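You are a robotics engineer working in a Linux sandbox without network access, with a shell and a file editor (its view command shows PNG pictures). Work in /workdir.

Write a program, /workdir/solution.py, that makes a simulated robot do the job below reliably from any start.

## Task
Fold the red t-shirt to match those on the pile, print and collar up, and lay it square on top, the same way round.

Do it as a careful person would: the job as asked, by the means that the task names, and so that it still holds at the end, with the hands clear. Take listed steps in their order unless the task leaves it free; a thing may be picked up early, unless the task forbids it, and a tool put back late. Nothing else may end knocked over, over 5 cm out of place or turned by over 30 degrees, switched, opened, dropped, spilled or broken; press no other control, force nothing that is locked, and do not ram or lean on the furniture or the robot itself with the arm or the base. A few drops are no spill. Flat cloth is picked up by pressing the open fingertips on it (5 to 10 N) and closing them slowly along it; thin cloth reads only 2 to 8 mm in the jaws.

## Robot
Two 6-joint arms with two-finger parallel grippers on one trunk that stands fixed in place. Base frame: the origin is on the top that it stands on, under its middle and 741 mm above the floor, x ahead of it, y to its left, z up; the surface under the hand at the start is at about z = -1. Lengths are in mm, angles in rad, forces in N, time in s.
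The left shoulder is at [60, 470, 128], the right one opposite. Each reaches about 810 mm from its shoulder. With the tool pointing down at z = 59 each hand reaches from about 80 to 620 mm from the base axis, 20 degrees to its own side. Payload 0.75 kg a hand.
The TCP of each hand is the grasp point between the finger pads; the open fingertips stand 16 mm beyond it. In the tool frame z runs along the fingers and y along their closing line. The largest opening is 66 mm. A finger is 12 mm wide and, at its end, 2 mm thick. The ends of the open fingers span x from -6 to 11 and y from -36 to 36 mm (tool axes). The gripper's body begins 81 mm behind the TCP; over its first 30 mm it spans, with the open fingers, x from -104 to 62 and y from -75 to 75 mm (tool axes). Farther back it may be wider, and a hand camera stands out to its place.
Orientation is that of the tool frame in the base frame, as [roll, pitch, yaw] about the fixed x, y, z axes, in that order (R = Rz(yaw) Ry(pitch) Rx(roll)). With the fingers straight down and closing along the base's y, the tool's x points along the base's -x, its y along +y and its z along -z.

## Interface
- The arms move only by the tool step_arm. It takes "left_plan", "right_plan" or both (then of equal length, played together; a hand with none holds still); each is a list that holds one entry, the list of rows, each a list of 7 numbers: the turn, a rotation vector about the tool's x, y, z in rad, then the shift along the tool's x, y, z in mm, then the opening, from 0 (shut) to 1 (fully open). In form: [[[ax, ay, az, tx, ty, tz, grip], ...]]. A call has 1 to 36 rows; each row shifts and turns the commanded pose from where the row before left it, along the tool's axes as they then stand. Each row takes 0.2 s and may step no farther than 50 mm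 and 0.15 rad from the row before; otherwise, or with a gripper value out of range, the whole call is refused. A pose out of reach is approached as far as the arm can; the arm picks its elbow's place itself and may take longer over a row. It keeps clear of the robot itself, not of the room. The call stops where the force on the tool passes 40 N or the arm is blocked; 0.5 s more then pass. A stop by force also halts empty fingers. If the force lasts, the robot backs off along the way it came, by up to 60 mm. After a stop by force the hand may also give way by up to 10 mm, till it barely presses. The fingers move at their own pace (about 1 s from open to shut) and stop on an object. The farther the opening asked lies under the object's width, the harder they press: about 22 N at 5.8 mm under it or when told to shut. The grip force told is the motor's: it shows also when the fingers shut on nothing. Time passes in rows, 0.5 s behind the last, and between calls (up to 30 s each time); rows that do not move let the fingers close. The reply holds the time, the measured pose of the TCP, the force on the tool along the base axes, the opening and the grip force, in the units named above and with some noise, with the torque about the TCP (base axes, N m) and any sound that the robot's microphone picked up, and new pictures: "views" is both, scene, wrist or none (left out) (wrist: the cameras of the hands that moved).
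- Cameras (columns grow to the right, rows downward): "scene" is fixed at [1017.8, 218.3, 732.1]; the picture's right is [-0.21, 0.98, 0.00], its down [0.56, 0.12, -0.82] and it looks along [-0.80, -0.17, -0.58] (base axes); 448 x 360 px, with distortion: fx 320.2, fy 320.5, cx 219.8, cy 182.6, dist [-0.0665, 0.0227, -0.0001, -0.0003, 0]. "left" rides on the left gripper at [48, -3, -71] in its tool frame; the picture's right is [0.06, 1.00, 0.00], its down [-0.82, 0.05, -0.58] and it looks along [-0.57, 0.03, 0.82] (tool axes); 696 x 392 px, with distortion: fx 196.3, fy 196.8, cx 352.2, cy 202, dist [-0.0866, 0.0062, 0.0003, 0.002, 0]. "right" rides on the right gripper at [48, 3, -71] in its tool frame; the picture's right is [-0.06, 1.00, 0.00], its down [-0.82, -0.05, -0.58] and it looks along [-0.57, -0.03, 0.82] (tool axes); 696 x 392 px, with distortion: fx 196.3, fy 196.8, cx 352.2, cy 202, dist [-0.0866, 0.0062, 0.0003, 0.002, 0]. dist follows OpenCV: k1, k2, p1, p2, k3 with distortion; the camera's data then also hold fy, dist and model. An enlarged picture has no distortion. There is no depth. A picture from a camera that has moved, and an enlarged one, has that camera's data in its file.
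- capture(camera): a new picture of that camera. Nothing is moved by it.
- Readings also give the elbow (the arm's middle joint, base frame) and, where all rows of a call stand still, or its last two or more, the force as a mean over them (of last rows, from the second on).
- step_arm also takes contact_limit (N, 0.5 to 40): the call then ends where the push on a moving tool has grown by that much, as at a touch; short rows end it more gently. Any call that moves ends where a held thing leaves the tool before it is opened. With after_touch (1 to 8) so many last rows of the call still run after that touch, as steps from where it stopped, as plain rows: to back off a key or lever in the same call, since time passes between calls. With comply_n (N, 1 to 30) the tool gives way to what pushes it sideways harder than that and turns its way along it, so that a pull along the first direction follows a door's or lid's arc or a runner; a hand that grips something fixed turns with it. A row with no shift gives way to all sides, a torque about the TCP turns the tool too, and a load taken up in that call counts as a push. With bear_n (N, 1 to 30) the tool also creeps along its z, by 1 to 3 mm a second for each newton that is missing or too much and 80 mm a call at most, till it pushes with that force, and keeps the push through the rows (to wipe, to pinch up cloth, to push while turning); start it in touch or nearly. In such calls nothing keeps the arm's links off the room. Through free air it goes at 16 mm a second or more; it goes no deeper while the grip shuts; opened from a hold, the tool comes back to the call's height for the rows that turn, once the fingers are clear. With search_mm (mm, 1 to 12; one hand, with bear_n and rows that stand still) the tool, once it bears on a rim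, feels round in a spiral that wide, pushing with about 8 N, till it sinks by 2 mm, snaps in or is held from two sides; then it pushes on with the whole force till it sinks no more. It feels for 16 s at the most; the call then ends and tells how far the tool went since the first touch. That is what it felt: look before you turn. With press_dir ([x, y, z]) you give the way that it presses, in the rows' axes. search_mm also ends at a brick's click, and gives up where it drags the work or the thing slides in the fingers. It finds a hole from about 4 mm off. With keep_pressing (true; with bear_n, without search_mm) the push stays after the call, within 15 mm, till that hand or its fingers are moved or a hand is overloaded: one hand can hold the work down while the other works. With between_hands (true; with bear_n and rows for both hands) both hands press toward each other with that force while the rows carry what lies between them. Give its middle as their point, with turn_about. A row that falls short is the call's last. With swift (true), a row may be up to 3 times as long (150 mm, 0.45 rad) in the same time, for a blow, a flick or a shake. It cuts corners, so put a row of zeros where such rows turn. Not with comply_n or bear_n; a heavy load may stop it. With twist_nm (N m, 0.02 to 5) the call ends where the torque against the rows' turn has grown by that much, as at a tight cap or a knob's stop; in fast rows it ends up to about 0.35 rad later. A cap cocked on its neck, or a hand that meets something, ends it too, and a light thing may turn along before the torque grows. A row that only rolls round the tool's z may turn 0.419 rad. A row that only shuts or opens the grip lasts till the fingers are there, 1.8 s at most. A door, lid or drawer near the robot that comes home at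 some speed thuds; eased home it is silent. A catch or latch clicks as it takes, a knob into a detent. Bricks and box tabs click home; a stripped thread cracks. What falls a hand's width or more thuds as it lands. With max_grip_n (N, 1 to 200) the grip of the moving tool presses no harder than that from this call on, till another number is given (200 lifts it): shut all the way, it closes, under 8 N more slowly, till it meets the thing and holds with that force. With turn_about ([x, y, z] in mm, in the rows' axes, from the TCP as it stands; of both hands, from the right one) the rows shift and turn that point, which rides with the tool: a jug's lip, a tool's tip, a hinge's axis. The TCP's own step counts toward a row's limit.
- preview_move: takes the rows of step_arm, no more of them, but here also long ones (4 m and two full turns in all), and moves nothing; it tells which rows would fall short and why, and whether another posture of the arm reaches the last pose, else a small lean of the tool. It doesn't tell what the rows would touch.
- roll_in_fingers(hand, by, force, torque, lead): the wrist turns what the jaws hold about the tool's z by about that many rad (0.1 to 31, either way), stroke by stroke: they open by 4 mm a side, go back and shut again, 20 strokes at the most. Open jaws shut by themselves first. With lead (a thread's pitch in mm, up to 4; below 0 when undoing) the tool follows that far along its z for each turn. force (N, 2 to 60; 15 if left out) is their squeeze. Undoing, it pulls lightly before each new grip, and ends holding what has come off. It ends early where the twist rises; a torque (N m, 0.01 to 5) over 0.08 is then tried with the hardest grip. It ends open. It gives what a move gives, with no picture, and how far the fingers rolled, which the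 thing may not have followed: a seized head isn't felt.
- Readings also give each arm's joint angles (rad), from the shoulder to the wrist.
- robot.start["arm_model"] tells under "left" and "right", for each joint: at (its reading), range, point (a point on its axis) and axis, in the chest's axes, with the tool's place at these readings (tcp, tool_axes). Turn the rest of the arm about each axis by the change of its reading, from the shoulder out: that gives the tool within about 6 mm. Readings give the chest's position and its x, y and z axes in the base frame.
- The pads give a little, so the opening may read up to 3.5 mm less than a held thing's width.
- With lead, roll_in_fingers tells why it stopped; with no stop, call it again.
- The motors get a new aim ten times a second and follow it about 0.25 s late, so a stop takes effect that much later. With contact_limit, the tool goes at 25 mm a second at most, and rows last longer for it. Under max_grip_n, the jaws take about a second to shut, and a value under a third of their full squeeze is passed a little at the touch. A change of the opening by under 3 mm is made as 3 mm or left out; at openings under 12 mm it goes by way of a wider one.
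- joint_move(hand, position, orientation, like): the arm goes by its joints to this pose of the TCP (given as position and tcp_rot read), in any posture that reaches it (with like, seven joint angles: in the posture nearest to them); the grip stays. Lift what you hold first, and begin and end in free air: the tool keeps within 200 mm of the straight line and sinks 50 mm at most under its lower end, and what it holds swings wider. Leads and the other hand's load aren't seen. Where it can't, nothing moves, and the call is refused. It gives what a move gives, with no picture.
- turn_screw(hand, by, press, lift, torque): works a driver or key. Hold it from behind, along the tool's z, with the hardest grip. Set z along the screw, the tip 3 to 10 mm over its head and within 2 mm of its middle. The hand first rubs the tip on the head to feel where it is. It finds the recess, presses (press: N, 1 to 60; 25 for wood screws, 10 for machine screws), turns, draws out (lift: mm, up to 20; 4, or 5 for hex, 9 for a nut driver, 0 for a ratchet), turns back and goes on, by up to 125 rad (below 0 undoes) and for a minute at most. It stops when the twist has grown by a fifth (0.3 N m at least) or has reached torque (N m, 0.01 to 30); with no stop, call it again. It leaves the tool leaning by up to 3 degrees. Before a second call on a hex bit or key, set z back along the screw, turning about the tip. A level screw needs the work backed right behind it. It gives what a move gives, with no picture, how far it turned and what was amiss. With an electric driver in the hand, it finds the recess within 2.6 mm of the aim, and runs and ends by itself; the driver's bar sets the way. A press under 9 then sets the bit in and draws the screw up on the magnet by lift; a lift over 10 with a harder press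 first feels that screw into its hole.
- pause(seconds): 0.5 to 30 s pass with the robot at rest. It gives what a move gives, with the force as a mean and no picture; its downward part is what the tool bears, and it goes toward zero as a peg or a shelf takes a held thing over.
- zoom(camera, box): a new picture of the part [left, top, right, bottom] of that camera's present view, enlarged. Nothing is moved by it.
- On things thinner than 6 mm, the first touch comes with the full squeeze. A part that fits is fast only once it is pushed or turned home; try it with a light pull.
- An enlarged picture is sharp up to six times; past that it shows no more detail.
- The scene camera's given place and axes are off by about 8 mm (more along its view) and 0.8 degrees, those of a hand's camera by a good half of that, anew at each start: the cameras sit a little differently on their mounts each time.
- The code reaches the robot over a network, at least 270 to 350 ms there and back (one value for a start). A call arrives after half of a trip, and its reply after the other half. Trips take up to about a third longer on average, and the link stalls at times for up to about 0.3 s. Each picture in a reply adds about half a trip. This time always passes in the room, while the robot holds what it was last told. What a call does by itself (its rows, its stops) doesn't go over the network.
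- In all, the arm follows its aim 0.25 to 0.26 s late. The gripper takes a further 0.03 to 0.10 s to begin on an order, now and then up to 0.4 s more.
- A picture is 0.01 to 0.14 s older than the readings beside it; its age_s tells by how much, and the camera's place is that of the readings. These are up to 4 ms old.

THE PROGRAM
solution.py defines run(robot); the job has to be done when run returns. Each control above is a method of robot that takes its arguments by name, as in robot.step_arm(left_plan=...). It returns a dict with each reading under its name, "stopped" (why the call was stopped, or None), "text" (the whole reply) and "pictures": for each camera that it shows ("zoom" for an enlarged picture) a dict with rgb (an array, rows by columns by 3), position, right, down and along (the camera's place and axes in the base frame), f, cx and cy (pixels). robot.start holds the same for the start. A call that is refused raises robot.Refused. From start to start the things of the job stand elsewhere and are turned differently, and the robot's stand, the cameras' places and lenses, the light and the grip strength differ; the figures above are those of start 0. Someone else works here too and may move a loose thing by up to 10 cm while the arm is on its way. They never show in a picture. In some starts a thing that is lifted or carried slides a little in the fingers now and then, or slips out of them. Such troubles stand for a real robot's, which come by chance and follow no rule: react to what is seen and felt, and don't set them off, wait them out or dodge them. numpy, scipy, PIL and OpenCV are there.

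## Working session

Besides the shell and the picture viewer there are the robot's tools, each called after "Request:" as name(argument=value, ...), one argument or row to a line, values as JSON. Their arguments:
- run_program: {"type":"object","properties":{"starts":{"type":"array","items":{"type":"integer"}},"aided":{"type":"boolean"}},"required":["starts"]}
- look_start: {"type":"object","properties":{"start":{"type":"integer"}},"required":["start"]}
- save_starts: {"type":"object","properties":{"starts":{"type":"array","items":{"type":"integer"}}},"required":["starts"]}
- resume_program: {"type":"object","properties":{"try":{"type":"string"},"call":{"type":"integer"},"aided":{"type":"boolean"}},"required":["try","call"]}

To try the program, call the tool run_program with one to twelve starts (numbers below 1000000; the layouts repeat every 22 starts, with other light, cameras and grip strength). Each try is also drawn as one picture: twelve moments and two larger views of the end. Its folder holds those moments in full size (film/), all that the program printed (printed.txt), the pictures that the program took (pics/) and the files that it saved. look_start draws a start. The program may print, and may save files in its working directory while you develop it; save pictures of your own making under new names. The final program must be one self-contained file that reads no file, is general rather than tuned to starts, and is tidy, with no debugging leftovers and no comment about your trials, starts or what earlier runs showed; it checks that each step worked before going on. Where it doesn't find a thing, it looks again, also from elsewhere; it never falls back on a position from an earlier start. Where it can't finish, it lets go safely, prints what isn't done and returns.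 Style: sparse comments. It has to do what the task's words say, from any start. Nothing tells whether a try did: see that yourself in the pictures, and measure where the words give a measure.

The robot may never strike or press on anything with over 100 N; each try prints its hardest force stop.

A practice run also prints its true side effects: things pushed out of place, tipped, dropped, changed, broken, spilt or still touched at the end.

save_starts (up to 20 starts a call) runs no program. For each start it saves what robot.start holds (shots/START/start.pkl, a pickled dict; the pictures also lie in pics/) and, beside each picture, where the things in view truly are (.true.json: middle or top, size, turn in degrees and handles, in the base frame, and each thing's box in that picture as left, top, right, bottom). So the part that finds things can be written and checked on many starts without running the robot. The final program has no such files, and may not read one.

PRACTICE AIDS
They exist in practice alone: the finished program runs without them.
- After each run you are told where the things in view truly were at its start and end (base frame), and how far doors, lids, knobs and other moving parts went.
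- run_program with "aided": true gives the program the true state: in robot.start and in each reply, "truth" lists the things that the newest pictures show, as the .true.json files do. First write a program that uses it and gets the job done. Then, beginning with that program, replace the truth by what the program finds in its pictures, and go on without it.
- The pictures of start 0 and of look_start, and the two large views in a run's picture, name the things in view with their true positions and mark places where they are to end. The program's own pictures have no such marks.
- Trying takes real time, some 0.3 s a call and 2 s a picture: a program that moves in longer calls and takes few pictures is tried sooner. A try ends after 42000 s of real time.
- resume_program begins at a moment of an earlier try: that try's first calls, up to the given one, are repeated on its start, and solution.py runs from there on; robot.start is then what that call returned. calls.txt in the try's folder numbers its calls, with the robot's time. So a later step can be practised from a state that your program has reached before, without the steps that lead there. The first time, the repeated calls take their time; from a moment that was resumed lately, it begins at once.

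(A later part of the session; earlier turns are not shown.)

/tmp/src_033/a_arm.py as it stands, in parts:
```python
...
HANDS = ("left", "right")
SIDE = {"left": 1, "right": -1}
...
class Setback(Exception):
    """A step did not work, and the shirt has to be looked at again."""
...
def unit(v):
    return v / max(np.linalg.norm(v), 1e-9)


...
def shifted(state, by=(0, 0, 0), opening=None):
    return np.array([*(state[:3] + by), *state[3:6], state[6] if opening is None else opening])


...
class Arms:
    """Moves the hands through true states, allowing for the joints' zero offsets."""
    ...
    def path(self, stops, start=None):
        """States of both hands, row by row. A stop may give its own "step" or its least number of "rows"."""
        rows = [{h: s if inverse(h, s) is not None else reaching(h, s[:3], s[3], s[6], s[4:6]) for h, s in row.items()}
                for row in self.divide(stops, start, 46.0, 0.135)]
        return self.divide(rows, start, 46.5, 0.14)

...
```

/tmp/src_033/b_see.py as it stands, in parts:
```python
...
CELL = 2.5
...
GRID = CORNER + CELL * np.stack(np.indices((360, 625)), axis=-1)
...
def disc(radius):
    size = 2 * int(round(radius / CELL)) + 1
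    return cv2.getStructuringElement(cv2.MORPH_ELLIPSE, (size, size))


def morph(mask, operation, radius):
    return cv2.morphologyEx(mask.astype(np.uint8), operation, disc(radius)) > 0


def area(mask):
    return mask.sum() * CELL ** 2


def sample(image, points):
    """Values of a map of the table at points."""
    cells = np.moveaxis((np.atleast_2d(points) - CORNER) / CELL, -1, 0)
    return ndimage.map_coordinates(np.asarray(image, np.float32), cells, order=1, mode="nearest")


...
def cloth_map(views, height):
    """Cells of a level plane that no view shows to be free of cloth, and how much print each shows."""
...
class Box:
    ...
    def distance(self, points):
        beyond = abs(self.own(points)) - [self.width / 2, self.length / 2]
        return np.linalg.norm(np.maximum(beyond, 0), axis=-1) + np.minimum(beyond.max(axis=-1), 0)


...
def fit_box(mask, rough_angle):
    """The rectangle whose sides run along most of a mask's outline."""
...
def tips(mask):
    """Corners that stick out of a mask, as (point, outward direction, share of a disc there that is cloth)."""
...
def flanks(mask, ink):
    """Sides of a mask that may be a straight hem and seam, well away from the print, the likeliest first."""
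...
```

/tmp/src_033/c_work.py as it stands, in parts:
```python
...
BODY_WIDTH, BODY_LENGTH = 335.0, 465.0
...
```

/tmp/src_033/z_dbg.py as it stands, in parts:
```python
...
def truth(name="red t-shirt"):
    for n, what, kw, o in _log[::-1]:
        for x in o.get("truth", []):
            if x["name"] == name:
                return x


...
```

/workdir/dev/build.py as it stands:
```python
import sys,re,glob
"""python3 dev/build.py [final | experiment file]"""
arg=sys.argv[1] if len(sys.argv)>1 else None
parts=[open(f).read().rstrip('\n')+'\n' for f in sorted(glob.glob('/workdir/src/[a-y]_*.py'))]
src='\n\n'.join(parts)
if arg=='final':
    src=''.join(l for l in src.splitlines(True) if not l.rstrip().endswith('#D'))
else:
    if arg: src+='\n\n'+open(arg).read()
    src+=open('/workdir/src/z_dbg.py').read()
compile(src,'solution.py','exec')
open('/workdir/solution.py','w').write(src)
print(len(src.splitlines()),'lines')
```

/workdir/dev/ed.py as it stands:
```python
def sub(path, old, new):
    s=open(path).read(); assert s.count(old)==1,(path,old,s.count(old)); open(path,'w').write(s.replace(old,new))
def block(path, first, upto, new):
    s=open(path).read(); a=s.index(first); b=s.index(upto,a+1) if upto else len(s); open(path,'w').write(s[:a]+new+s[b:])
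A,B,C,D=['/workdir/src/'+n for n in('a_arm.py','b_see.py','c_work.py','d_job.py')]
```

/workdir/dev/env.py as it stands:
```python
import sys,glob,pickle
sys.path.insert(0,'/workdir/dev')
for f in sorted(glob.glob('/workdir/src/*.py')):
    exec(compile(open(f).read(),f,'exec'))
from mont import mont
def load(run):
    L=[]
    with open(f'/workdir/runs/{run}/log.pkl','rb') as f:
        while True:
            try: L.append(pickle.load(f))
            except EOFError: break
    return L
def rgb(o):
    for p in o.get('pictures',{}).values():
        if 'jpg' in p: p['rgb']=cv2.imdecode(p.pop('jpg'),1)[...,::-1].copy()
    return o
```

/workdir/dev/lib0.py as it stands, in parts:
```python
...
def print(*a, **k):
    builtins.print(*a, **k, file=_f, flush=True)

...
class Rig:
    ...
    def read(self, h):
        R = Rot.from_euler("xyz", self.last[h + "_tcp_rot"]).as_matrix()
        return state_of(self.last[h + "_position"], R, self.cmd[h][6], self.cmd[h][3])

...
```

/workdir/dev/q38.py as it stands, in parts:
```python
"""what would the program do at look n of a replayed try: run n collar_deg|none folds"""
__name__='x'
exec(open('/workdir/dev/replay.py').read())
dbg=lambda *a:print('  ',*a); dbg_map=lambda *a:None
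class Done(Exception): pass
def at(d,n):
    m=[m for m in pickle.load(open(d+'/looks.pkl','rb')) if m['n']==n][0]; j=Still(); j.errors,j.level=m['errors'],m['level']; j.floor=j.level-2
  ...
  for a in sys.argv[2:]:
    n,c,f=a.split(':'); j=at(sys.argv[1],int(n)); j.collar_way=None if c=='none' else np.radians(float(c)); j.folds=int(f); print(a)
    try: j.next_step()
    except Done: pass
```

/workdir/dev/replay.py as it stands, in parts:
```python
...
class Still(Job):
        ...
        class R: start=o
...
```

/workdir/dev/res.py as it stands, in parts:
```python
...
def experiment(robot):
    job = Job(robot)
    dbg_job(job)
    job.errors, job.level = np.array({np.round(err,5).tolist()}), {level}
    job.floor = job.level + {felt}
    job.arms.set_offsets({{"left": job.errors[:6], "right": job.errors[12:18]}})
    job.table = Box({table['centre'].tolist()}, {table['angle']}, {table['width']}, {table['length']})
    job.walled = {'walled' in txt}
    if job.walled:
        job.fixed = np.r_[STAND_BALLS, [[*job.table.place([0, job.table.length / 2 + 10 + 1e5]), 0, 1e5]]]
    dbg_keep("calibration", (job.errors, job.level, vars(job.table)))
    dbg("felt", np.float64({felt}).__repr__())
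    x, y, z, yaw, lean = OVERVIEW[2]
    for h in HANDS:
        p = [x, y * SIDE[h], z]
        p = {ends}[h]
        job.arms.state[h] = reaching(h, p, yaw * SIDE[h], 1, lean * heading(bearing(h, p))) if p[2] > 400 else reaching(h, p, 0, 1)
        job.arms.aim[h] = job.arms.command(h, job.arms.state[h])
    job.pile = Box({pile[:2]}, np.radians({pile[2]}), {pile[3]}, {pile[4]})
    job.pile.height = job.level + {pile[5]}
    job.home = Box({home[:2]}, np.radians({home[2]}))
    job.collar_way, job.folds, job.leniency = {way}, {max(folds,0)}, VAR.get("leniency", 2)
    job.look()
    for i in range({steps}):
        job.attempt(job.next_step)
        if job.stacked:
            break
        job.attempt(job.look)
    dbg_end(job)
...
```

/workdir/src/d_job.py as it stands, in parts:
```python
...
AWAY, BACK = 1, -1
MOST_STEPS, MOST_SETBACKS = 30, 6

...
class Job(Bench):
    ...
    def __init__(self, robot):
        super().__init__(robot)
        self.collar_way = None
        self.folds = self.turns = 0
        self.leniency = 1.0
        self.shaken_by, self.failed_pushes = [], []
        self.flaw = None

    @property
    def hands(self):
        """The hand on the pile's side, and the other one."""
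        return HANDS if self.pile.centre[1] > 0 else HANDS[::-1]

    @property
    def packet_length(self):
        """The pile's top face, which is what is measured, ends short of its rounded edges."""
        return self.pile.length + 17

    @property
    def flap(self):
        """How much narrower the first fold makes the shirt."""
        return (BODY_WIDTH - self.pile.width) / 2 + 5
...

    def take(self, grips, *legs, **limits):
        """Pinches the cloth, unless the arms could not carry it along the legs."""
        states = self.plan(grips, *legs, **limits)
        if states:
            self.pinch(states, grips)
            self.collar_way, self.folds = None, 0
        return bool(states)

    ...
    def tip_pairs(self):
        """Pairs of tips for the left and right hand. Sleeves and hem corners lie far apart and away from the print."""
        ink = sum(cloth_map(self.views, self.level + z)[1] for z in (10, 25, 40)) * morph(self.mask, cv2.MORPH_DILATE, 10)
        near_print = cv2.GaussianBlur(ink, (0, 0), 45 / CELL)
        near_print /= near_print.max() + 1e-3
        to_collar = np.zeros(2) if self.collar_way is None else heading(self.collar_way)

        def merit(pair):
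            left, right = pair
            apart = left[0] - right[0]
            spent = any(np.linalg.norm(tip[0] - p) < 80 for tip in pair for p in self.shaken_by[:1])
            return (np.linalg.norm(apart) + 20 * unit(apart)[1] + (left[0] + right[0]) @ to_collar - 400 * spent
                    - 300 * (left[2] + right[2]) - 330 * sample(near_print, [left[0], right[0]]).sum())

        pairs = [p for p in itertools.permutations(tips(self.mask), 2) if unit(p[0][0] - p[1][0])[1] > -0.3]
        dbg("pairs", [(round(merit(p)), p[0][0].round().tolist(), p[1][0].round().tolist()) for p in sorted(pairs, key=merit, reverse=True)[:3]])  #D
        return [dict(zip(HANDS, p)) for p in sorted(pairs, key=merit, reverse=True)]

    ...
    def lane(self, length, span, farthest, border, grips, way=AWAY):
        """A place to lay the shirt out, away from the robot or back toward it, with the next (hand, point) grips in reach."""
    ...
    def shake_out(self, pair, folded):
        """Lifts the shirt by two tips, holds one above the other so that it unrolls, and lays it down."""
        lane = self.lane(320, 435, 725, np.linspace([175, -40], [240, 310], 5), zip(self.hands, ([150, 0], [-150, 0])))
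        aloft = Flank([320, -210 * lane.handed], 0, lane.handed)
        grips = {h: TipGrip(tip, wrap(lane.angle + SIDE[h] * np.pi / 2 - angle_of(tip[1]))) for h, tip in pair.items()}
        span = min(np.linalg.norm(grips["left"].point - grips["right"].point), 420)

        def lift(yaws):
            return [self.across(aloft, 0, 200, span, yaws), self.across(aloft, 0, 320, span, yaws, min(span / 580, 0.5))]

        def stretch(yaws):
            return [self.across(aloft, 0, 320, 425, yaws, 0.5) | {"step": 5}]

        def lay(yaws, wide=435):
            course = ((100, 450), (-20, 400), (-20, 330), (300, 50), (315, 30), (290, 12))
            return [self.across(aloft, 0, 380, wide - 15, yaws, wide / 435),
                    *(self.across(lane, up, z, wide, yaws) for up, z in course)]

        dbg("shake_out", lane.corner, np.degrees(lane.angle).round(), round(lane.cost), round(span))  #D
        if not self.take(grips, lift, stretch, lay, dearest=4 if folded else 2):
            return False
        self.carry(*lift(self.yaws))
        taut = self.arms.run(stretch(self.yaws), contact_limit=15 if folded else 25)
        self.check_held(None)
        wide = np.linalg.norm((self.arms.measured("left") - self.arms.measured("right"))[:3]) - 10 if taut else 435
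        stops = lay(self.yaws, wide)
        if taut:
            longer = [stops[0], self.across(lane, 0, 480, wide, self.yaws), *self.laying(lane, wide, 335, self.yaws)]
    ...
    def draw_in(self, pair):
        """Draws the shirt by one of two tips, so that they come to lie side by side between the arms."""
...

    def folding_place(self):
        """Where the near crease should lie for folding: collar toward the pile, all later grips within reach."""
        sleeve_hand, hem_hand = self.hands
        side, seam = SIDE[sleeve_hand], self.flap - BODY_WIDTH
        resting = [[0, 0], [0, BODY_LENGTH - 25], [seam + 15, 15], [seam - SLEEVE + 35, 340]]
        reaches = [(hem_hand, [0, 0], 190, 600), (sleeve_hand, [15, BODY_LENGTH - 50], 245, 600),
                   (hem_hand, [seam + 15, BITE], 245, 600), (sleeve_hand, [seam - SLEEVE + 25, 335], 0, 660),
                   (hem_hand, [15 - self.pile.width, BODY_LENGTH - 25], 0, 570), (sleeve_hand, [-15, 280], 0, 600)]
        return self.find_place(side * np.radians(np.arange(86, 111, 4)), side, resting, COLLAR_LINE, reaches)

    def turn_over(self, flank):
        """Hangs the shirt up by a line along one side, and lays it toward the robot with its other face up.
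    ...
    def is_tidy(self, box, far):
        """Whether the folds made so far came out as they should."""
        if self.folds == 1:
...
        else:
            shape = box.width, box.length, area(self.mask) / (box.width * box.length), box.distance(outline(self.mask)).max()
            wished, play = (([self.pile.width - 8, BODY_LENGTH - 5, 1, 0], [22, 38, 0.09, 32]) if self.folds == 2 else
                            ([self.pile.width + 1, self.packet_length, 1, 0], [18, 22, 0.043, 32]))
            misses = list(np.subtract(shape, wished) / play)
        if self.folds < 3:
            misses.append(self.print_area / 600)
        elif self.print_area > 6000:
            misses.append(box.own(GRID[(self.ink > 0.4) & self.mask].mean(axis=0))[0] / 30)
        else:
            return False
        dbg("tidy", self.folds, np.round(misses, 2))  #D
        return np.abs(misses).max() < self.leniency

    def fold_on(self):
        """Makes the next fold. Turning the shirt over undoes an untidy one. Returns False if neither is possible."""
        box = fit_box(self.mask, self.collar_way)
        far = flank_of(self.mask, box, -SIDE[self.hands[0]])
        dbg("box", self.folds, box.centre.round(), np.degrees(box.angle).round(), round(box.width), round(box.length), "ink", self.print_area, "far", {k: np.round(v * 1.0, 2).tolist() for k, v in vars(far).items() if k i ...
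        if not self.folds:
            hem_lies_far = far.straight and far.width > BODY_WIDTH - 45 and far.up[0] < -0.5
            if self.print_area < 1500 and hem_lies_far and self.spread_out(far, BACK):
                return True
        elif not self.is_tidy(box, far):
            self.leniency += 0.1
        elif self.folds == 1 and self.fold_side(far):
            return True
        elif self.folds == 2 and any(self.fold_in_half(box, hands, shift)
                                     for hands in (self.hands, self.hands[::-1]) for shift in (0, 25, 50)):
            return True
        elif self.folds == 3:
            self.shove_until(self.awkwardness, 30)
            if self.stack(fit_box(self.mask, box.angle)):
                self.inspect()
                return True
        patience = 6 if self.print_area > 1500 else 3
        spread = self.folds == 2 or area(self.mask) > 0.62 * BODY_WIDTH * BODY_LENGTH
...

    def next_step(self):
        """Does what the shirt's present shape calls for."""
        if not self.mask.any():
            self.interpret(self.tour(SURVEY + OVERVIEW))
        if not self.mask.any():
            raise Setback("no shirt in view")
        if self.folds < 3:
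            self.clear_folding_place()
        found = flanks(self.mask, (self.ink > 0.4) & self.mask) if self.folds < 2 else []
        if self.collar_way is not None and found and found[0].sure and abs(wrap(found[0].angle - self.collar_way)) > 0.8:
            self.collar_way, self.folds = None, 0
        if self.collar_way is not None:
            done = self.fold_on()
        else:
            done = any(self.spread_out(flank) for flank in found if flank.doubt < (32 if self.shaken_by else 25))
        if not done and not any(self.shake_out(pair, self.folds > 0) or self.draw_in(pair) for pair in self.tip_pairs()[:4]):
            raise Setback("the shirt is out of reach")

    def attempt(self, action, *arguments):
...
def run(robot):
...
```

View /workdir/pics/a.png

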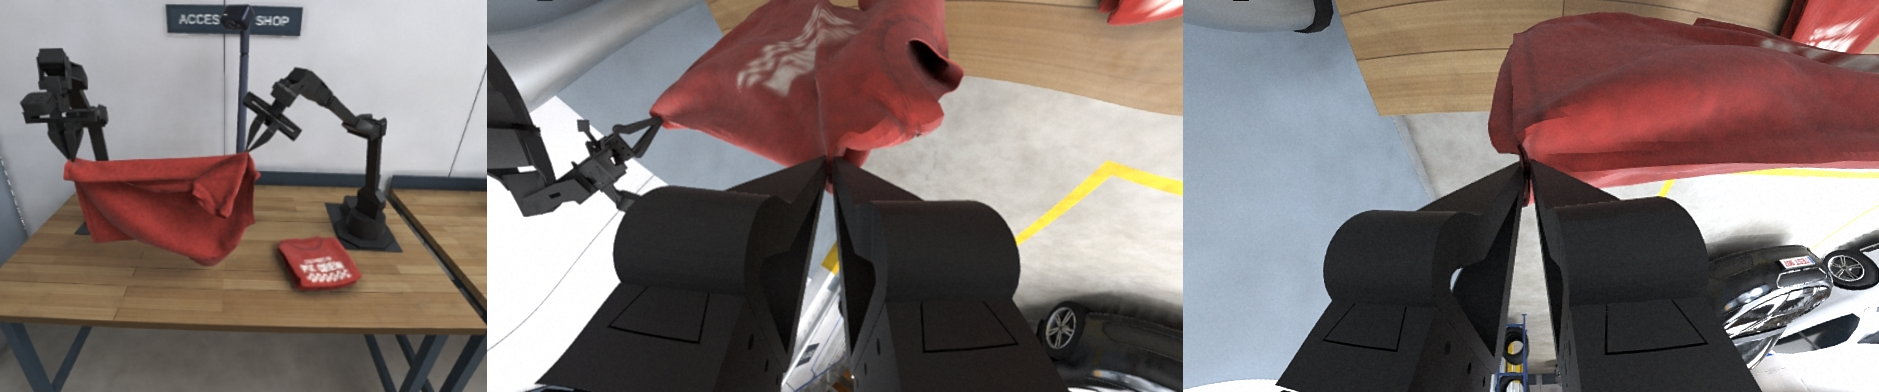

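```bash
cd /workdir && cat > dev/e9.py <<'E'
VAR = {}


def experiment(robot):
    arms = Arms(robot)
    for h in HANDS:
        arms.state[h][6] = 0
    way = unit((arms.state["left"] - arms.state["right"])[:2])
    for d in (0, 12, 12, 12):
        arms.run([{h: shifted(arms.state[h], (*SIDE[h] * d / 2 * way, 0)) for h in HANDS} | {"rows": 2}, {"rows": 3}], views="both")
        print({k: v for k, v in truth().items() if "corner" in k or "top" in k})
E
python3 dev/build.py dev/e9.py
```

```text
1800 lines
```

Request:
resume_program(
  try="033_start2219",
  call=50,
  aided=true,
)

```text
start 2219: the program ran to its end; ended at 202 s after 4 calls; force stops 0; side effects: js pile was pushed out of place; js tee is still touched; picture: runs/037_start2219/film.png
truly, at the start (base frame, mm): red t-shirt middle [260.0, -254.0, 28.0], its own corners (two of the hem, then the upper outer ends) [[336.0, -279.0, -1.0], [273.0, -226.0, 2.0], [278.0, -169.0, -1.0], [309.0, -346.0, -1.0]], the middle of its top edge [163.0, -222.0, 7.0], 18% lying open; folded red t-shirt middle [285.0, 202.0, 29.0], turned 120.0 degrees; folded red t-shirt middle [279.0, 194.0, 8.0], turned 117.0 degrees
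truly, at the end (base frame, mm): red t-shirt middle [380.0, -141.0, 259.0], its own corners (two of the hem, then the upper outer ends) [[372.0, -383.0, 122.0], [462.0, -369.0, 360.0], [438.0, -17.0, 281.0], [327.0, -60.0, 35.0]], the middle of its top edge [391.0, 51.0, 267.0], 26% lying open; folded red t-shirt middle [261.0, 266.0, 29.0], turned 104.0 degrees
{'corners': [[457.0, -363.0, 366.0], [402.0, 64.0, 239.0], [355.0, 66.0, 348.0], [374.0, -376.0, 131.0]], 'top_z': 410.0, 'own_corners': [[377.0, -378.0, 120.0], [454.0, -365.0, 355.0], [436.0, 5.0, 280.0], [318.0, -47.0, 42.0]]}
{'corners': [[458.0, -367.0, 366.0], [405.0, 59.0, 228.0], [357.0, 64.0, 336.0], [375.0, -385.0, 131.0]], 'top_z': 399.0, 'own_corners': [[377.0, -386.0, 120.0], [456.0, -368.0, 356.0], [437.0, -3.0, 271.0], [322.0, -58.0, 34.0]]}
{'corners': [[461.0, -369.0, 368.0], [407.0, 58.0, 226.0], [358.0, 67.0, 334.0], [375.0, -384.0, 131.0]], 'top_z': 397.0, 'own_corners': [[377.0, -385.0, 121.0], [459.0, -369.0, 357.0], [437.0, -10.0, 274.0], [324.0, -60.0, 34.0]]}
{'corners': [[464.0, -369.0, 371.0], [411.0, 54.0, 229.0], [360.0, 69.0, 335.0], [371.0, -381.0, 132.0]], 'top_z': 398.0, 'own_corners': [[373.0, -382.0, 122.0], [462.0, -369.0, 360.0], [439.0, -17.0, 282.0], [327.0, -60.0, 35.0]]}
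real 176 s
```

```bash
cd /workdir && python3 dev/build.py final; cut -c1-20,60-240 runs/037_start2219/verbose.txt; python3 - <<'E'
import sys,glob,cv2; sys.path.insert(0,'dev')
import numpy as np
d='runs/037_start2219'
fs=sorted(glob.glob(d+'/pics/*scene.png'))[-4:]; print(fs)
ims=[cv2.imread(f)[60:270,30:300] for f in fs]
cv2.imwrite('pics/a.png',np.hstack([cv2.resize(i,None,fx=1.6,fy=1.6,interpolation=cv2.INTER_CUBIC) for i in ims]))
E
```

```text
1610 lines
[1] experiment<<modu: 1, the hardest at 40 N | l [365  38 402] e[0 0 0] F[-1  1  0] w2.2 | r [ 426 -356  386] e[0 0 0] F[8 4 9] w2.9
[2] experiment<<modur: 1, the hardest at 40 N | l [365  44 402] e[  2  -6 -11] F[ 6 -8  6] w2.2 | r [ 427 -362  386] e[-1  1  0] F[ 9  4 10] w2.9
[3] experiment<<modur: 1, the hardest at 40 N | l [364  50 402] e[  3  -8 -13] F[ 6 -9  6] w2.2 | r [ 428 -368  386] e[0 2 0] F[7 3 9] w2.9
[4] experiment<<modur: 1, the hardest at 40 N | l [363  56 402] e[  2  -9 -13] F[  6 -10   5] w2.2 | r [ 429 -374  386] e[-1  3  1] F[8 4 8] w2.9
['runs/037_start2219/pics/076_scene.png', 'runs/037_start2219/pics/077_scene.png', 'runs/037_start2219/pics/078_scene.png', 'runs/037_start2219/pics/079_scene.png']
```

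View /workdir/pics/a.png

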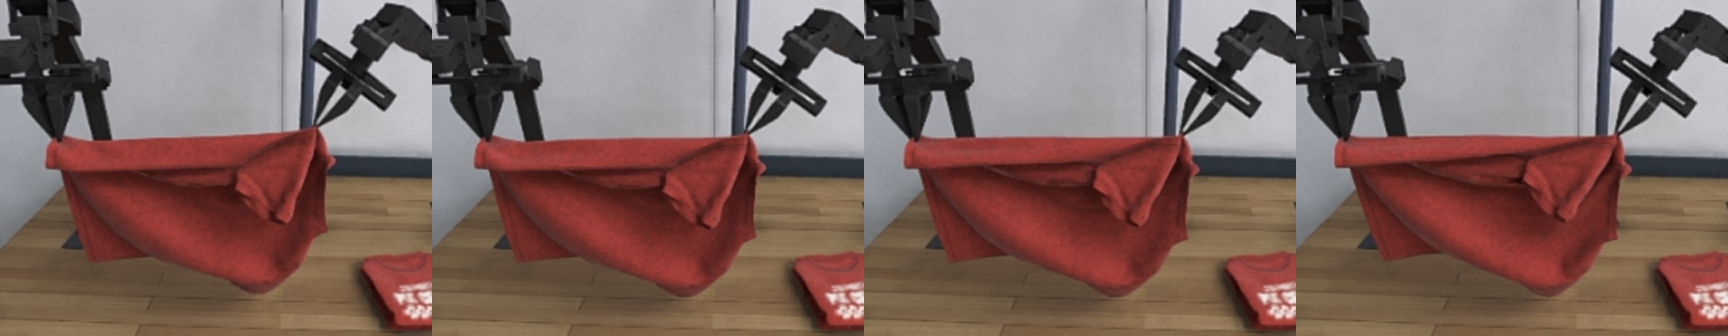

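```bash
cd /workdir && cat > dev/e9.py <<'E'
VAR = {}


def experiment(robot):
    arms = Arms(robot)
    for h in HANDS:
        arms.state[h][6] = 0
    way = unit((arms.state["left"] - arms.state["right"])[:2])
    out = np.array([way[1], -way[0]])
    s0 = dict(arms.state)
    at = lambda d=0, x=0, z=0, **k: {h: shifted(s0[h], (*SIDE[h] * d / 2 * way + x * out, z)) for h in HANDS} | k
    for stops in ([at(-20, rows=2)], [at(-40, rows=2)], [at(0, rows=2)], [at(-15, 0, 45), at(-15), at(-15, 0, 45), at(-15), at()]):
        arms.run([*stops, {"rows": 2}], views="both")
        print({k: v for k, v in truth().items() if "own_c" in k})
E
python3 dev/build.py dev/e9.py; cat > dev/q40.py <<'E'
import sys,glob,cv2,numpy as np
fs=sorted(glob.glob(sorted(glob.glob('runs/*'))[-1]+'/pics/*scene.png'))[-int(sys.argv[1]):]
cv2.imwrite('pics/a.png',np.hstack([cv2.resize(cv2.imread(f)[60:300,30:300],None,fx=1.2,fy=1.2,interpolation=cv2.INTER_CUBIC) for f in fs]))
E
```

```text
1803 lines
```

Request:
resume_program(
  try="033_start2219",
  call=50,
  aided=true,
)

```text
start 2219: the program ran to its end; ended at 202 s after 4 calls; force stops 0; side effects: js pile was pushed out of place; js tee is still touched; picture: runs/038_start2219/film.png
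truly, at the start (base frame, mm): red t-shirt middle [260.0, -254.0, 28.0], its own corners (two of the hem, then the upper outer ends) [[336.0, -279.0, -1.0], [273.0, -226.0, 2.0], [278.0, -169.0, -1.0], [309.0, -346.0, -1.0]], the middle of its top edge [163.0, -222.0, 7.0], 18% lying open; folded red t-shirt middle [285.0, 202.0, 29.0], turned 120.0 degrees; folded red t-shirt middle [279.0, 194.0, 8.0], turned 117.0 degrees
truly, at the end (base frame, mm): red t-shirt middle [379.0, -143.0, 251.0], its own corners (two of the hem, then the upper outer ends) [[379.0, -392.0, 127.0], [443.0, -372.0, 361.0], [436.0, 0.0, 264.0], [317.0, -60.0, 30.0]], the middle of its top edge [400.0, 45.0, 266.0], 25% lying open; folded red t-shirt middle [261.0, 266.0, 29.0], turned 104.0 degrees
{'own_corners': [[379.0, -383.0, 121.0], [449.0, -363.0, 357.0], [434.0, 12.0, 271.0], [317.0, -48.0, 37.0]]}
{'own_corners': [[375.0, -388.0, 126.0], [443.0, -359.0, 361.0], [431.0, 16.0, 268.0], [313.0, -48.0, 36.0]]}
{'own_corners': [[380.0, -389.0, 120.0], [449.0, -370.0, 354.0], [437.0, 3.0, 266.0], [324.0, -56.0, 31.0]]}
{'own_corners': [[379.0, -393.0, 127.0], [443.0, -372.0, 361.0], [435.0, -1.0, 264.0], [329.0, -57.0, 28.0]]}
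real 162 s
```

```bash
cd /workdir && python3 dev/build.py final; python3 dev/q40.py 4
```

```text
1610 lines
```

View /workdir/pics/a.png

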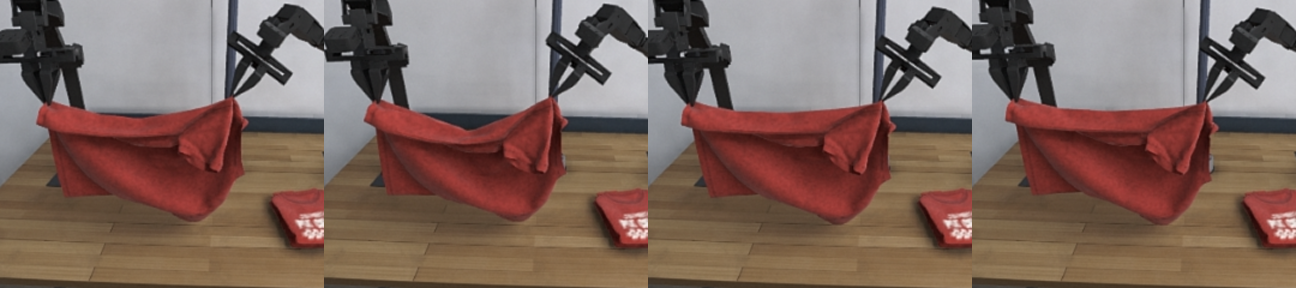

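```bash
cd /workdir && python3 - <<'E'
exec(open('/workdir/dev/ed.py').read())
sub(D,'''            misses = [(far.width + self.flap - BODY_WIDTH + 5) / 33, (far.length - BODY_LENGTH) / 28] if far.whole else [np.inf]
''','''            misses = [(far.width + self.flap - BODY_WIDTH + 5) / 33, (far.length - BODY_LENGTH) / 35,
                      (box.length - BODY_LENGTH + 5) / 27] if far.whole else [np.inf]
''')
s=open('dev/q38.py').read()
s=s.replace("n,c,f=a.split(':'); j=at(sys.argv[1],int(n));","n,c,f,*sb=a.split(':'); j=at(sys.argv[1],int(n)); j.shaken_by=[np.array(eval(x)) for x in sb];")
open('dev/q38.py','w').write(s)
E
python3 dev/q38.py runs/033_start2221 110:none:0 158:none:0:350,-330 158:none:0:550,90 192:none:0:350,-330 192:none:0:550,90 2>&1 | cut -c1-200; sed -n 325,404p src/b_see.py
```

```text
110:none:0
   spread_out [ 172.5 -142.5] 5.0 360 13 175
   plan 0.63 0 [] {'left': [252.75, 59.8, -5.04, 1.14, 0.05, -0.02, 0.62], 'right': [172.46, -94.29, -5.04, -1.47, 0.06, 0.01, 0.72]}
158:none:0:350,-330
   pairs [(209, [585.0, 25.0], [220.0, -252.0]), (184, [585.0, 25.0], [182.0, -148.0]), (145, [265.0, 80.0], [220.0, -252.0])]
   shake_out [195.  -52.5] -25.0 3 420
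   no plan (346, [('left', [575.0, 15.0], 2), ('right', [232.0, -245.0], 173)])
   draw_in [585.  25.] [240.  90.]
   plan 4.2 0 [] {'left': [574.76, 15.46, -5.04, -0.04, 0.7, -0.02, 0.72]}
158:none:0:550,90
   pairs [(329, [265.0, 80.0], [375.0, -382.0]), (145, [265.0, 80.0], [220.0, -252.0]), (139, [182.0, -148.0], [375.0, -382.0])]
   shake_out [195.  -52.5] -25.0 3 420
   plan 0.36 0 [] {'left': [268.95, 66.57, -5.04, -1.28, 0.11, -0.38, 0.72], 'right': [370.5, -369.24, -5.04, 1.9, -0.13, 0.38, 0.72]}
192:none:0:350,-330
   pairs [(164, [570.0, 32.0], [218.0, -270.0]), (147, [570.0, 32.0], [175.0, -170.0]), (128, [242.0, 65.0], [218.0, -270.0])]
   shake_out [195.  -52.5] -25.0 3 420
   no plan (3268, [('left', [556.0, 29.0], 19), ('right', [229.0, -262.0], 172)])
   draw_in [570.   32.5] [240.  90.]
   plan 2.41 0 [] {'left': [556.33, 29.47, -5.04, -3.19, 0.6, -0.03, 0.72]}
192:none:0:550,90
   pairs [(319, [242.0, 65.0], [380.0, -385.0]), (194, [242.0, 65.0], [395.0, -300.0]), (134, [175.0, -170.0], [380.0, -385.0])]
   shake_out [195.  -52.5] -25.0 3 420
   plan 0.36 0 [] {'left': [247.59, 51.96, -5.04, -1.2, 0.15, -0.37, 0.72], 'right': [375.77, -371.65, -5.04, 1.88, -0.12, 0.38, 0.72]}
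    edge = outline(mask)
    kernel = disc(45).astype(np.float32)
    share = sample(cv2.filter2D(mask.astype(np.float32), -1, kernel / kernel.sum()), edge)
    inside = GRID[mask]
    found = []
    for i in np.argsort(share):
        if share[i] < 0.42 and all(np.linalg.norm(edge[i] - t[0]) > 70 for t in found):
            near = inside[np.linalg.norm(inside - edge[i], axis=1) < 45]
            found.append((edge[i], unit(edge[i] - near.mean(axis=0)), share[i]))
    return found


class Flank:
    """One side of a spread shirt. Own coordinates run from its hem corner: (outward, toward the collar)."""

    def __init__(self, corner, angle, handed):
        self.corner, self.angle, self.handed = np.array(corner, float), angle, handed
        self.up, self.out = heading(angle), heading(angle + handed * np.pi / 2)

    def way(self, own):
        return np.asarray(own) @ [self.out, self.up]

    def place(self, own):
        return self.corner + self.way(own)

    def own(self, points):
        return (points - self.corner) @ np.transpose([self.out, self.up])


def fit_flank(mask, rough):
    """Fits the hem and the side seam near a hem corner, and measures the shirt from there."""
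    depth = depth_in(mask)
    edges = np.r_[np.linspace([0, 15], [0, 110], 16), np.linspace([-20, 0], [-190, 0], 16)]

    def moved(x):
        return Flank(rough.corner + x[:2], rough.angle + x[2] / 150, rough.handed)

    best = minimize(lambda x: np.log1p((sample(depth, moved(x).place(edges)) / 5) ** 2).mean(), np.zeros(3),
                    method="Nelder-Mead", options={"initial_simplex": 12 * np.eye(4, 3), "xatol": 0.3, "fatol": 0.01})
    flank = moved(best.x)
    out, up = flank.own(GRID[mask]).T
    flank.width = -np.median([out[abs(up - rung) < 5].min(initial=0) for rung in range(25, 100, 15)])
    flank.length = up[abs(out + 140) < 60].max(initial=0)
    misfit = np.percentile(abs(sample(depth, flank.place(edges))).reshape(2, -1), 80, axis=1).max()
    hem = abs(sample(depth, flank.place(np.linspace([-20, 0], [25 - flank.width, 0], 20)))).max()
    sleeve = area((out > 22) & (up > 120)) > 700
    flank.straight = misfit < 9 and hem < 20
    flank.whole = flank.straight and sleeve and flank.length > BODY_LENGTH - 85
    flank.doubt = misfit + abs(flank.width - BODY_WIDTH) / 5 + 8 * (not sleeve) + 20 * (np.percentile(up, 1) < -15)
    return flank


def flanks(mask, ink):
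    """Sides of a mask that may be a straight hem and seam, well away from the print, the likeliest first."""
    found = []
    for (point, outward, _), handed in itertools.product(tips(mask), (1, -1)):
        flank = fit_flank(mask, Flank(point, angle_of(outward) - handed * 0.75 * np.pi, handed))
        (out, up), printed = flank.own(GRID[mask]).T, flank.own(GRID[ink])[:, 1]
        large = 185 < flank.width < 375 and flank.length > max(220, 490 - flank.width)
        if flank.straight and large and area(printed < 150) < 600:
            widths = [area(abs(up - rung) < 10) / 20 for rung in range(30, 190, 15)]
            flank.sure = (flank.doubt < 10 and np.ptp(widths) < 25 and area(printed < 190) < 100
                          and np.ptp(out) > flank.width + 80)
            found.append(flank)
    return sorted(found, key=lambda f: f.doubt)


def flank_of(mask, box, handed):
    """One side of a shirt that fills a box. Where its hem corner is untidy, the box's side stands in for it."""
    out, up = Flank(box.centre, box.angle, handed).own(GRID[mask]).T
    hem = np.percentile(up, 1)
    rough = Flank(box.place([-handed * np.percentile(out[up < hem + 130], 99), hem]), box.angle, handed)
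    rough.straight = rough.whole = False
    flank = fit_flank(mask, rough)
    return flank if flank.straight and abs(flank.angle - box.angle) < 0.25 else rough


def edge_near(mask, point):
    edge = ndimage.gaussian_filter1d(outline(mask), 4, axis=0, mode="wrap")
    return edge[np.linalg.norm(edge - point, axis=1).argmin()]
```

```bash
cd /workdir && cat > dev/q41.py <<'E'
"""tips of half-open shirts against the true extremities"""
__name__='x'
exec(open('/workdir/dev/replay.py').read())
S=[]
for f in sorted(glob.glob('runs/*/masks.pkl')):
    ms=pickle.load(open(f,'rb'))
    for k,m in enumerate(ms):
        M=m['mask']
        if not m['truth'] or m['stage'] not in('shake_out','draw_in','spread_out','turn_over') or area(M)<45000: continue
        ink=m['ink'].astype('f'); F=flanks(M,(ink>.4)&M)
        if F and F[0].doubt<32: continue
        C=np.array(m['truth']['own_corners'])[:,:2]; T=tips(M)
        lab=[int(np.argmin(d)) if d.min()<45 else (int(np.argmin(d[2:]))+2 if d[2:].min()<110 else -1) for d in (np.linalg.norm(C-t[0],axis=1) for t in T)]
        S.append((f,m['n'],m['stage'],M,ink,T,lab,C))
pickle.dump(S,open('/tmp/q41.pkl','wb'))
print(len(S),{s:sum(x[2]==s for x in S) for s in set(x[2] for x in S)})
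sh=np.array([(t[2],l>=0) for s in S for t,l in zip(s[5],s[6])])
for a,b in zip([0,.2,.25,.28,.31,.34,.37,.395],[.2,.25,.28,.31,.34,.37,.395,.42]):
    k=(sh[:,0]>=a)&(sh[:,0]<b); print(a,b,k.sum(),sh[k,1].mean().round(2))
E
python3 dev/q41.py
```

```text
47 {'draw_in': 10, 'spread_out': 11, 'turn_over': 6, 'shake_out': 20}
0 0.2 1 0.0
0.2 0.25 6 1.0
0.25 0.28 19 0.74
0.28 0.31 59 0.8
0.31 0.34 48 0.73
0.34 0.37 42 0.64
0.37 0.395 41 0.39
0.395 0.42 32 0.34
```

```bash
cd /workdir && cat > dev/q42.py <<'E'
__name__='x'
exec(open('/workdir/dev/replay.py').read())
S=pickle.load(open('/tmp/q41.pkl','rb')); R=[]
for f,n,stage,M,ink,T,lab,C in S:
    near=cv2.GaussianBlur(ink*morph(M,cv2.MORPH_ERODE,5),(0,0),45/CELL); P=[]
    for i,j in itertools.combinations(range(len(T)),2):
        a,b=lab[i],lab[j]; good=0 if min(a,b)<0 or a==b else .4 if abs(a-b)==2 else 1
        P.append((np.linalg.norm(T[i][0]-T[j][0]),T[i][2],T[j][2],sample(near,[T[i][0],T[j][0]]).sum(),near.max(),good))
    if P: R.append(np.array(P))
print('best possible',np.mean([r[:,-1].max() for r in R]))
for cap in(900,450,400,350):
  for w,k in((300,0),(600,0),(1000,0),(300,1500),(300,3000)):
    print(cap,w,k,[round(np.mean([r[np.argmax(np.minimum(r[:,0],2*cap-r[:,0])-w*(r[:,1]+r[:,2])-k*(r[:,1:3]-.35).clip(0).sum(1)-p*r[:,3]/(r[:,4]+e)),-1] for r in R]),2) for p,e in((330,3e-4),(330,.03),(150,.03),(0,1))])
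E
python3 dev/q42.py | sed 's/np.float64//g'
```

```text
best possible 0.9234042553191489
900 300 0 [(0.38), (0.38), (0.38), (0.38)]
900 600 0 [(0.39), (0.39), (0.39), (0.39)]
900 1000 0 [(0.43), (0.43), (0.43), (0.43)]
900 300 1500 [(0.43), (0.43), (0.43), (0.43)]
900 300 3000 [(0.43), (0.43), (0.43), (0.43)]
450 300 0 [(0.43), (0.43), (0.43), (0.43)]
450 600 0 [(0.4), (0.4), (0.4), (0.4)]
450 1000 0 [(0.4), (0.4), (0.4), (0.4)]
450 300 1500 [(0.44), (0.44), (0.45), (0.45)]
450 300 3000 [(0.44), (0.44), (0.45), (0.44)]
400 300 0 [(0.51), (0.51), (0.51), (0.51)]
400 600 0 [(0.53), (0.53), (0.53), (0.53)]
400 1000 0 [(0.51), (0.51), (0.51), (0.51)]
400 300 1500 [(0.57), (0.57), (0.57), (0.57)]
400 300 3000 [(0.57), (0.57), (0.57), (0.56)]
350 300 0 [(0.55), (0.55), (0.55), (0.55)]
350 600 0 [(0.56), (0.56), (0.56), (0.56)]
350 1000 0 [(0.56), (0.56), (0.56), (0.56)]
350 300 1500 [(0.62), (0.6), (0.6), (0.6)]
350 300 3000 [(0.62), (0.62), (0.62), (0.62)]
```

```bash
cd /workdir && cat > dev/q43.py <<'E'
__name__='x'
exec(open('/workdir/dev/replay.py').read())
S=pickle.load(open('/tmp/q41.pkl','rb')); R=[]
for f,n,stage,M,ink,T,lab,C in S:
    near=cv2.GaussianBlur(ink*morph(M,cv2.MORPH_ERODE,5),(0,0),45/CELL); P=[]; c=GRID[M].mean(0)
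    k=disc(90).astype('f'); big=cv2.filter2D(M.astype('f'),-1,k/k.sum())
    for i,j in itertools.combinations(range(len(T)),2):
        a,b=lab[i],lab[j]; good=0 if min(a,b)<0 or a==b else .4 if abs(a-b)==2 else 1
        P.append((np.linalg.norm(T[i][0]-T[j][0]),T[i][2],T[j][2],sample(near,[T[i][0],T[j][0]]).sum()/(near.max()+.01),np.linalg.norm(T[i][0]-c)+np.linalg.norm(T[j][0]-c),sample(big,[T[i][0],T[j][0]]).sum(),good))
    if P: R.append(np.array(P))
A=np.concatenate(R)
for a in range(70,600,50):
    k=(A[:,0]>=a)&(A[:,0]<a+50); print(a,k.sum(),(A[k,-1]==1).mean().round(2),(A[k,-1]==.4).mean().round(2))
for cap in(370,340,310):
  for w,k,e,g in((300,0,0,0),(300,1500,0,0),(300,0,.5,0),(300,1500,.5,0),(300,1500,1,0),(300,0,0,500),(300,1500,0,1000)):
    print(cap,w,k,e,g,[round(np.mean([r[np.argmax(r[:,0]-b*(r[:,0]-cap).clip(0)-w*(r[:,1]+r[:,2])-k*(r[:,1:3]-.35).clip(0).sum(1)-330*r[:,3]+e*r[:,4]-g*r[:,5]),-1] for r in R]),2) for b in(1.5,2,3,4)])
E
python3 dev/q43.py | sed 's/np.float64//g'
```

```text
70 51 0.04 0.0
120 32 0.09 0.0
170 56 0.11 0.02
220 73 0.21 0.03
270 66 0.41 0.03
320 89 0.3 0.01
370 59 0.41 0.15
420 85 0.24 0.24
470 37 0.22 0.24
520 2 0.0 0.5
570 0 nan nan
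370 300 0 0 0 [(0.58), (0.56), (0.52), (0.54)]
370 300 1500 0 0 [(0.59), (0.57), (0.56), (0.58)]
370 300 0 0.5 0 [(0.57), (0.57), (0.54), (0.54)]
370 300 1500 0.5 0 [(0.57), (0.58), (0.57), (0.56)]
370 300 1500 1 0 [(0.58), (0.6), (0.61), (0.6)]
370 300 0 0 500 [(0.52), (0.58), (0.54), (0.54)]
370 300 1500 0 1000 [(0.55), (0.6), (0.61), (0.58)]
340 300 0 0 0 [(0.57), (0.49), (0.43), (0.32)]
340 300 1500 0 0 [(0.59), (0.57), (0.49), (0.45)]
340 300 0 0.5 0 [(0.62), (0.56), (0.53), (0.47)]
340 300 1500 0.5 0 [(0.62), (0.6), (0.55), (0.49)]
340 300 1500 1 0 [(0.63), (0.63), (0.6), (0.53)]
340 300 0 0 500 [(0.57), (0.49), (0.45), (0.4)]
340 300 1500 0 1000 [(0.55), (0.55), (0.53), (0.45)]
310 300 0 0 0 [(0.5), (0.37), (0.37), (0.41)]
310 300 1500 0 0 [(0.59), (0.54), (0.46), (0.43)]
310 300 0 0.5 0 [(0.6), (0.38), (0.39), (0.43)]
310 300 1500 0.5 0 [(0.58), (0.55), (0.46), (0.43)]
310 300 1500 1 0 [(0.57), (0.55), (0.43), (0.39)]
310 300 0 0 500 [(0.51), (0.4), (0.34), (0.36)]
310 300 1500 0 1000 [(0.51), (0.5), (0.43), (0.43)]/workdir/dev/q43.py:13: RuntimeWarning: Mean of empty slice.
  k=(A[:,0]>=a)&(A[:,0]<a+50); print(a,k.sum(),(A[k,-1]==1).mean().round(2),(A[k,-1]==.4).mean().round(2))
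numpy/_core/_methods.py:144: RuntimeWarning: invalid value encountered in scalar divide
  ret = ret.dtype.type(ret / rcount)
```

```bash
cd /workdir && cat > dev/q44.py <<'E'
__name__='x'
exec(open('/workdir/dev/replay.py').read())
R=[]
for f in sorted(glob.glob('runs/*/masks.pkl')):
    ms=pickle.load(open(f,'rb'))
    for k,m in enumerate(ms):
        M=m['mask']
        if m['stage']!='spread_out' or not M.any(): continue
        b=fit_box(M,m['laid']); R.append((area(M)/335/b.length,f"{f[5:8]} {f[14:-10]} n{m['n']} area {area(M):.0f} len {b.length:.0f} ink {area((m['ink']>.4)&M):.0f} then {' '.join(x['stage'][:6]+str(round(area(x['mask'])/1000)) for x in ms[k+1:k+6])}"))
R.sort(); print(len(R),np.percentile([r[0] for r in R],[10,25,50,75]).round(2))
for r in R[:20]: print(round(r[0],2),r[1])
E
python3 dev/q44.py
```

```text
109 [0.95 0.99 1.   1.02]
0.68 021 1126 n46 area 78694 len 347 ink 8988 then turn_o134 turn_o146 turn_o145
0.81 030 1003 n114 area 105388 len 387 ink 0 then turn_o110 turn_o123 fold_s94 fold_i51 draw_i46
0.82 021 660 n56 area 105738 len 383 ink 0 then turn_o120 turn_o87
0.88 016 443 n61 area 125644 len 424 ink 10200 then turn_o136
0.91 017 569 n44 area 105375 len 347 ink 9838 then turn_o130 fold_s86 fold_i46
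0.92 016 458 n63 area 113325 len 368 ink 0 then turn_o116 turn_o115
0.93 017 552 n35 area 129756 len 418 ink 11138 then turn_o134 fold_s89 fold_i46
0.94 017 560 n107 area 110831 len 352 ink 9219 then shake_44 draw_i45
0.94 024 779 n35 area 141038 len 447 ink 0 then turn_o135 turn_o145 fold_s96 fold_i49
0.95 015 330 n80 area 90600 len 286 ink 550 then 
0.95 030 995 n44 area 125800 len 396 ink 10012 then turn_o125 turn_o127 turn_o120 fold_s93 fold_i50
0.95 025 900 n35 area 134594 len 422 ink 10694 then turn_o133 fold_s88 fold_i49
0.96 025 892 n35 area 137975 len 428 ink 11075 then turn_o126 fold_s93 fold_i51
0.97 021 672 n53 area 131950 len 408 ink 9388 then turn_o136 fold_s94 fold_i50
0.97 015 341 n33 area 120075 len 371 ink 10356 then turn_o114 shake_86 shake_126 turn_o136
0.97 031 2000 n35 area 138319 len 426 ink 8962 then turn_o131 fold_s92 fold_i50
0.97 024 778 n35 area 123800 len 380 ink 9769 then turn_o141 fold_s93 fold_i51
0.98 030 998 n35 area 124394 len 381 ink 10550 then turn_o134 fold_s94 fold_i51
0.98 030 1004 n44 area 117519 len 359 ink 10900 then turn_o128 fold_s90 fold_i48
0.98 015 334 n41 area 127800 len 390 ink 11338 then turn_o125 fold_s88 fold_i44
```

```bash
cd /workdir && python3 - <<'E'
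exec(open('/workdir/dev/ed.py').read())
sub(D,'''        spread = self.folds == 2 or area(self.mask) > 0.62 * BODY_WIDTH * BODY_LENGTH
        return spread and box.length > (345 if self.turns else 285) and self.turns < patience and self.turn_over(far)
''','''        least_length, least_area = (345, 96000) if self.turns else (285, 260 * box.length)
        spread = box.length > least_length and (self.folds == 2 or area(self.mask) > least_area)
        return spread and self.turns < patience and self.turn_over(far)
''')
sub(D,"MOST_STEPS, MOST_SETBACKS = 30, 6","MOST_STEPS, MOST_SETBACKS = 45, 6")
sub(D,'''        """Pairs of tips for the left and right hand. Sleeves and hem corners lie far apart and away from the print."""
        ink = sum(cloth_map(self.views, self.level + z)[1] for z in (10, 25, 40)) * morph(self.mask, cv2.MORPH_DILATE, 10)
        near_print = cv2.GaussianBlur(ink, (0, 0), 45 / CELL)
''','''        """Pairs of tips for the left and right hand, the likeliest neighbours among sleeves and hem corners first.

        These lie away from the print and far apart, though not as far as the ends of a diagonal.
        """
        ink = sum(cloth_map(self.views, self.level + z)[1] for z in (10, 25, 40)) * morph(self.mask, cv2.MORPH_DILATE, 10)
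        near_print = cv2.GaussianBlur(ink * (self.table.distance(GRID) < -20), (0, 0), 45 / CELL)
''')
sub(D,'''            apart = left[0] - right[0]
            spent = any(np.linalg.norm(tip[0] - p) < 80 for tip in pair for p in self.shaken_by[:1])
            return (np.linalg.norm(apart) + 20 * unit(apart)[1] + (left[0] + right[0]) @ to_collar - 400 * spent
                    - 300 * (left[2] + right[2]) - 330 * sample(near_print, [left[0], right[0]]).sum())
''','''            span = np.linalg.norm(left[0] - right[0])
            spent = any(np.linalg.norm(tip[0] - p) < 80 for tip in pair for p in self.shaken_by[:1])
            return (span - 1.5 * max(span - 365, 0) + 20 * unit(left[0] - right[0])[1] + (left[0] + right[0]) @ to_collar
                    - 400 * spent - 300 * (left[2] + right[2]) - 330 * sample(near_print, [left[0], right[0]]).sum())
''')
sub(D,'''        lane = self.lane(320, 435, 725, np.linspace([175, -40], [240, 310], 5), zip(self.hands, ([150, 0], [-150, 0])))
''','''        lane = self.lane(320, 435, 650 if self.shaken_by else 725, np.linspace([175, -40], [240, 310], 5),
                         zip(self.hands, ([150, 0], [-150, 0])))
''')
sub(D,"dearest=4 if folded else 2):","dearest=2 if self.is_heap and not folded else 4):")
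sub(D,'''    def take(self, grips, *legs, **limits):
''','''    @property
    def is_heap(self):
        return area(self.mask) < 60000

    def take(self, grips, *legs, **limits):
''')
sub(D,'''        if not done and not any(self.shake_out(pair, self.folds > 0) or self.draw_in(pair) for pair in self.tip_pairs()[:4]):
            raise Setback("the shirt is out of reach")
''','''        if not done and not self.loosen():
            raise Setback("the shirt is out of reach")
''')
sub(D,'''    def folding_place(self):
''','''    def loosen(self):
        """Shakes the shirt out. Drawing it in rumples it, so unless it is a heap anyway, poorer tips are tried first."""
        pairs = self.tip_pairs()[:4]
        if self.is_heap:
            return any(self.shake_out(pair, self.folds > 0) or self.draw_in(pair) for pair in pairs)
        return any(self.shake_out(pair, self.folds > 0) for pair in pairs) or any(self.draw_in(pair) for pair in pairs)

    def folding_place(self):
''')
E
python3 dev/q38.py runs/033_start2221 146:none:0:350,-330 158:none:0:350,-330 192:none:0:350,-330 214:none:0:350,-330 168:none:0:350,-330 2>&1 | cut -c1-200;  python3 dev/q38.py runs/033_start2219 319:none:0:500,130 371:none:0:500,130 382:none:0:500,130 2>&1 | cut -c1-200
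```

```text
146:none:0:350,-330
   pairs [(219, [240.0, 108.0], [550.0, -45.0]), (170, [240.0, 108.0], [535.0, -138.0]), (159, [550.0, -45.0], [222.0, -152.0])]
   shake_out [187.5 -52.5] -20.0 5 326
   plan 2.15 0 [] {'left': [251.21, 99.11, -5.04, -0.9, 0.25, -0.31, 0.72], 'right': [539.21, -53.92, -5.04, 3.57, 0.27, 0.12, 0.72]}
158:none:0:350,-330
   pairs [(145, [265.0, 80.0], [220.0, -252.0]), (133, [265.0, 80.0], [585.0, 25.0]), (128, [585.0, 25.0], [182.0, -148.0])]
   shake_out [187.5 -52.5] -20.0 5 314
   plan 0.36 0 [] {'left': [268.95, 66.57, -5.04, -1.28, 0.11, -0.38, 0.72], 'right': [231.75, -244.89, -5.04, 0.57, 0.34, 0.22, 0.72]}
192:none:0:350,-330
   pairs [(128, [242.0, 65.0], [218.0, -270.0]), (95, [242.0, 65.0], [570.0, 32.0]), (92, [570.0, 32.0], [175.0, -170.0])]
   shake_out [187.5 -52.5] -20.0 5 314
   plan 0.36 0 [] {'left': [247.59, 51.96, -5.04, -1.2, 0.15, -0.37, 0.72], 'right': [228.97, -261.98, -5.04, 0.61, 0.33, 0.23, 0.72]}
214:none:0:350,-330
   pairs [(153, [222.0, 80.0], [208.0, -265.0]), (145, [222.0, 80.0], [580.0, 32.0]), (140, [580.0, 32.0], [222.0, 80.0])]
   shake_out [187.5 -52.5] -20.0 5 326
   plan 0.36 0 [] {'left': [229.33, 67.78, -5.04, -1.06, 0.2, -0.35, 0.72], 'right': [219.74, -258.2, -5.04, 0.51, 0.35, 0.19, 0.72]}
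168:none:0:350,-330
   pairs [(123, [385.0, 30.0], [220.0, -255.0]), (86, [235.0, 98.0], [220.0, -255.0]), (72, [385.0, 30.0], [178.0, -155.0])]
   shake_out [187.5 -52.5] -20.0 5 304
   plan 0.36 0 [] {'left': [373.54, 21.97, -5.04, -2.53, -0.33, -0.23, 0.72], 'right': [231.4, -246.88, -5.04, 0.62, 0.33, 0.23, 0.72]}
319:none:0:500,130
   pairs [(156, [155.0, 102.0], [195.0, -285.0]), (127, [222.0, 142.0], [195.0, -285.0]), (98, [222.0, 142.0], [470.0, -178.0])]
   shake_out [150.  -67.5] -10.0 7 368
   plan 0.91 0 [] {'left': [166.17, 94.06, -4.08, 0.14, 0.4, 0.06, 0.72], 'right': [201.62, -272.67, -4.08, 1.08, 0.19, 0.35, 0.72]}
371:none:0:500,130
   pairs [(222, [105.0, -140.0], [408.0, -342.0]), (122, [185.0, -188.0], [408.0, -342.0]), (8, [222.0, 68.0], [408.0, -342.0])]
   shake_out [150.  -67.5] -10.0 7 346
   plan 1.92 0 [] {'left': [118.1, -135.06, -4.08, 0.88, -0.13, -0.15, 0.72], 'right': [404.7, -328.78, -4.08, 1.77, -0.08, 0.39, 0.72]}
382:none:0:500,130
   pairs [(143, [172.0, 85.0], [472.0, -125.0]), (125, [172.0, 85.0], [192.0, -258.0]), (123, [310.0, 125.0], [192.0, -258.0])]
   shake_out [150.  -67.5] -10.0 7 343
   plan 0.72 0 [] {'left': [183.73, 76.64, -4.08, -0.64, 0.32, -0.24, 0.72], 'right': [459.02, -128.77, -4.08, 2.89, -0.39, 0.1, 0.72]}
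```

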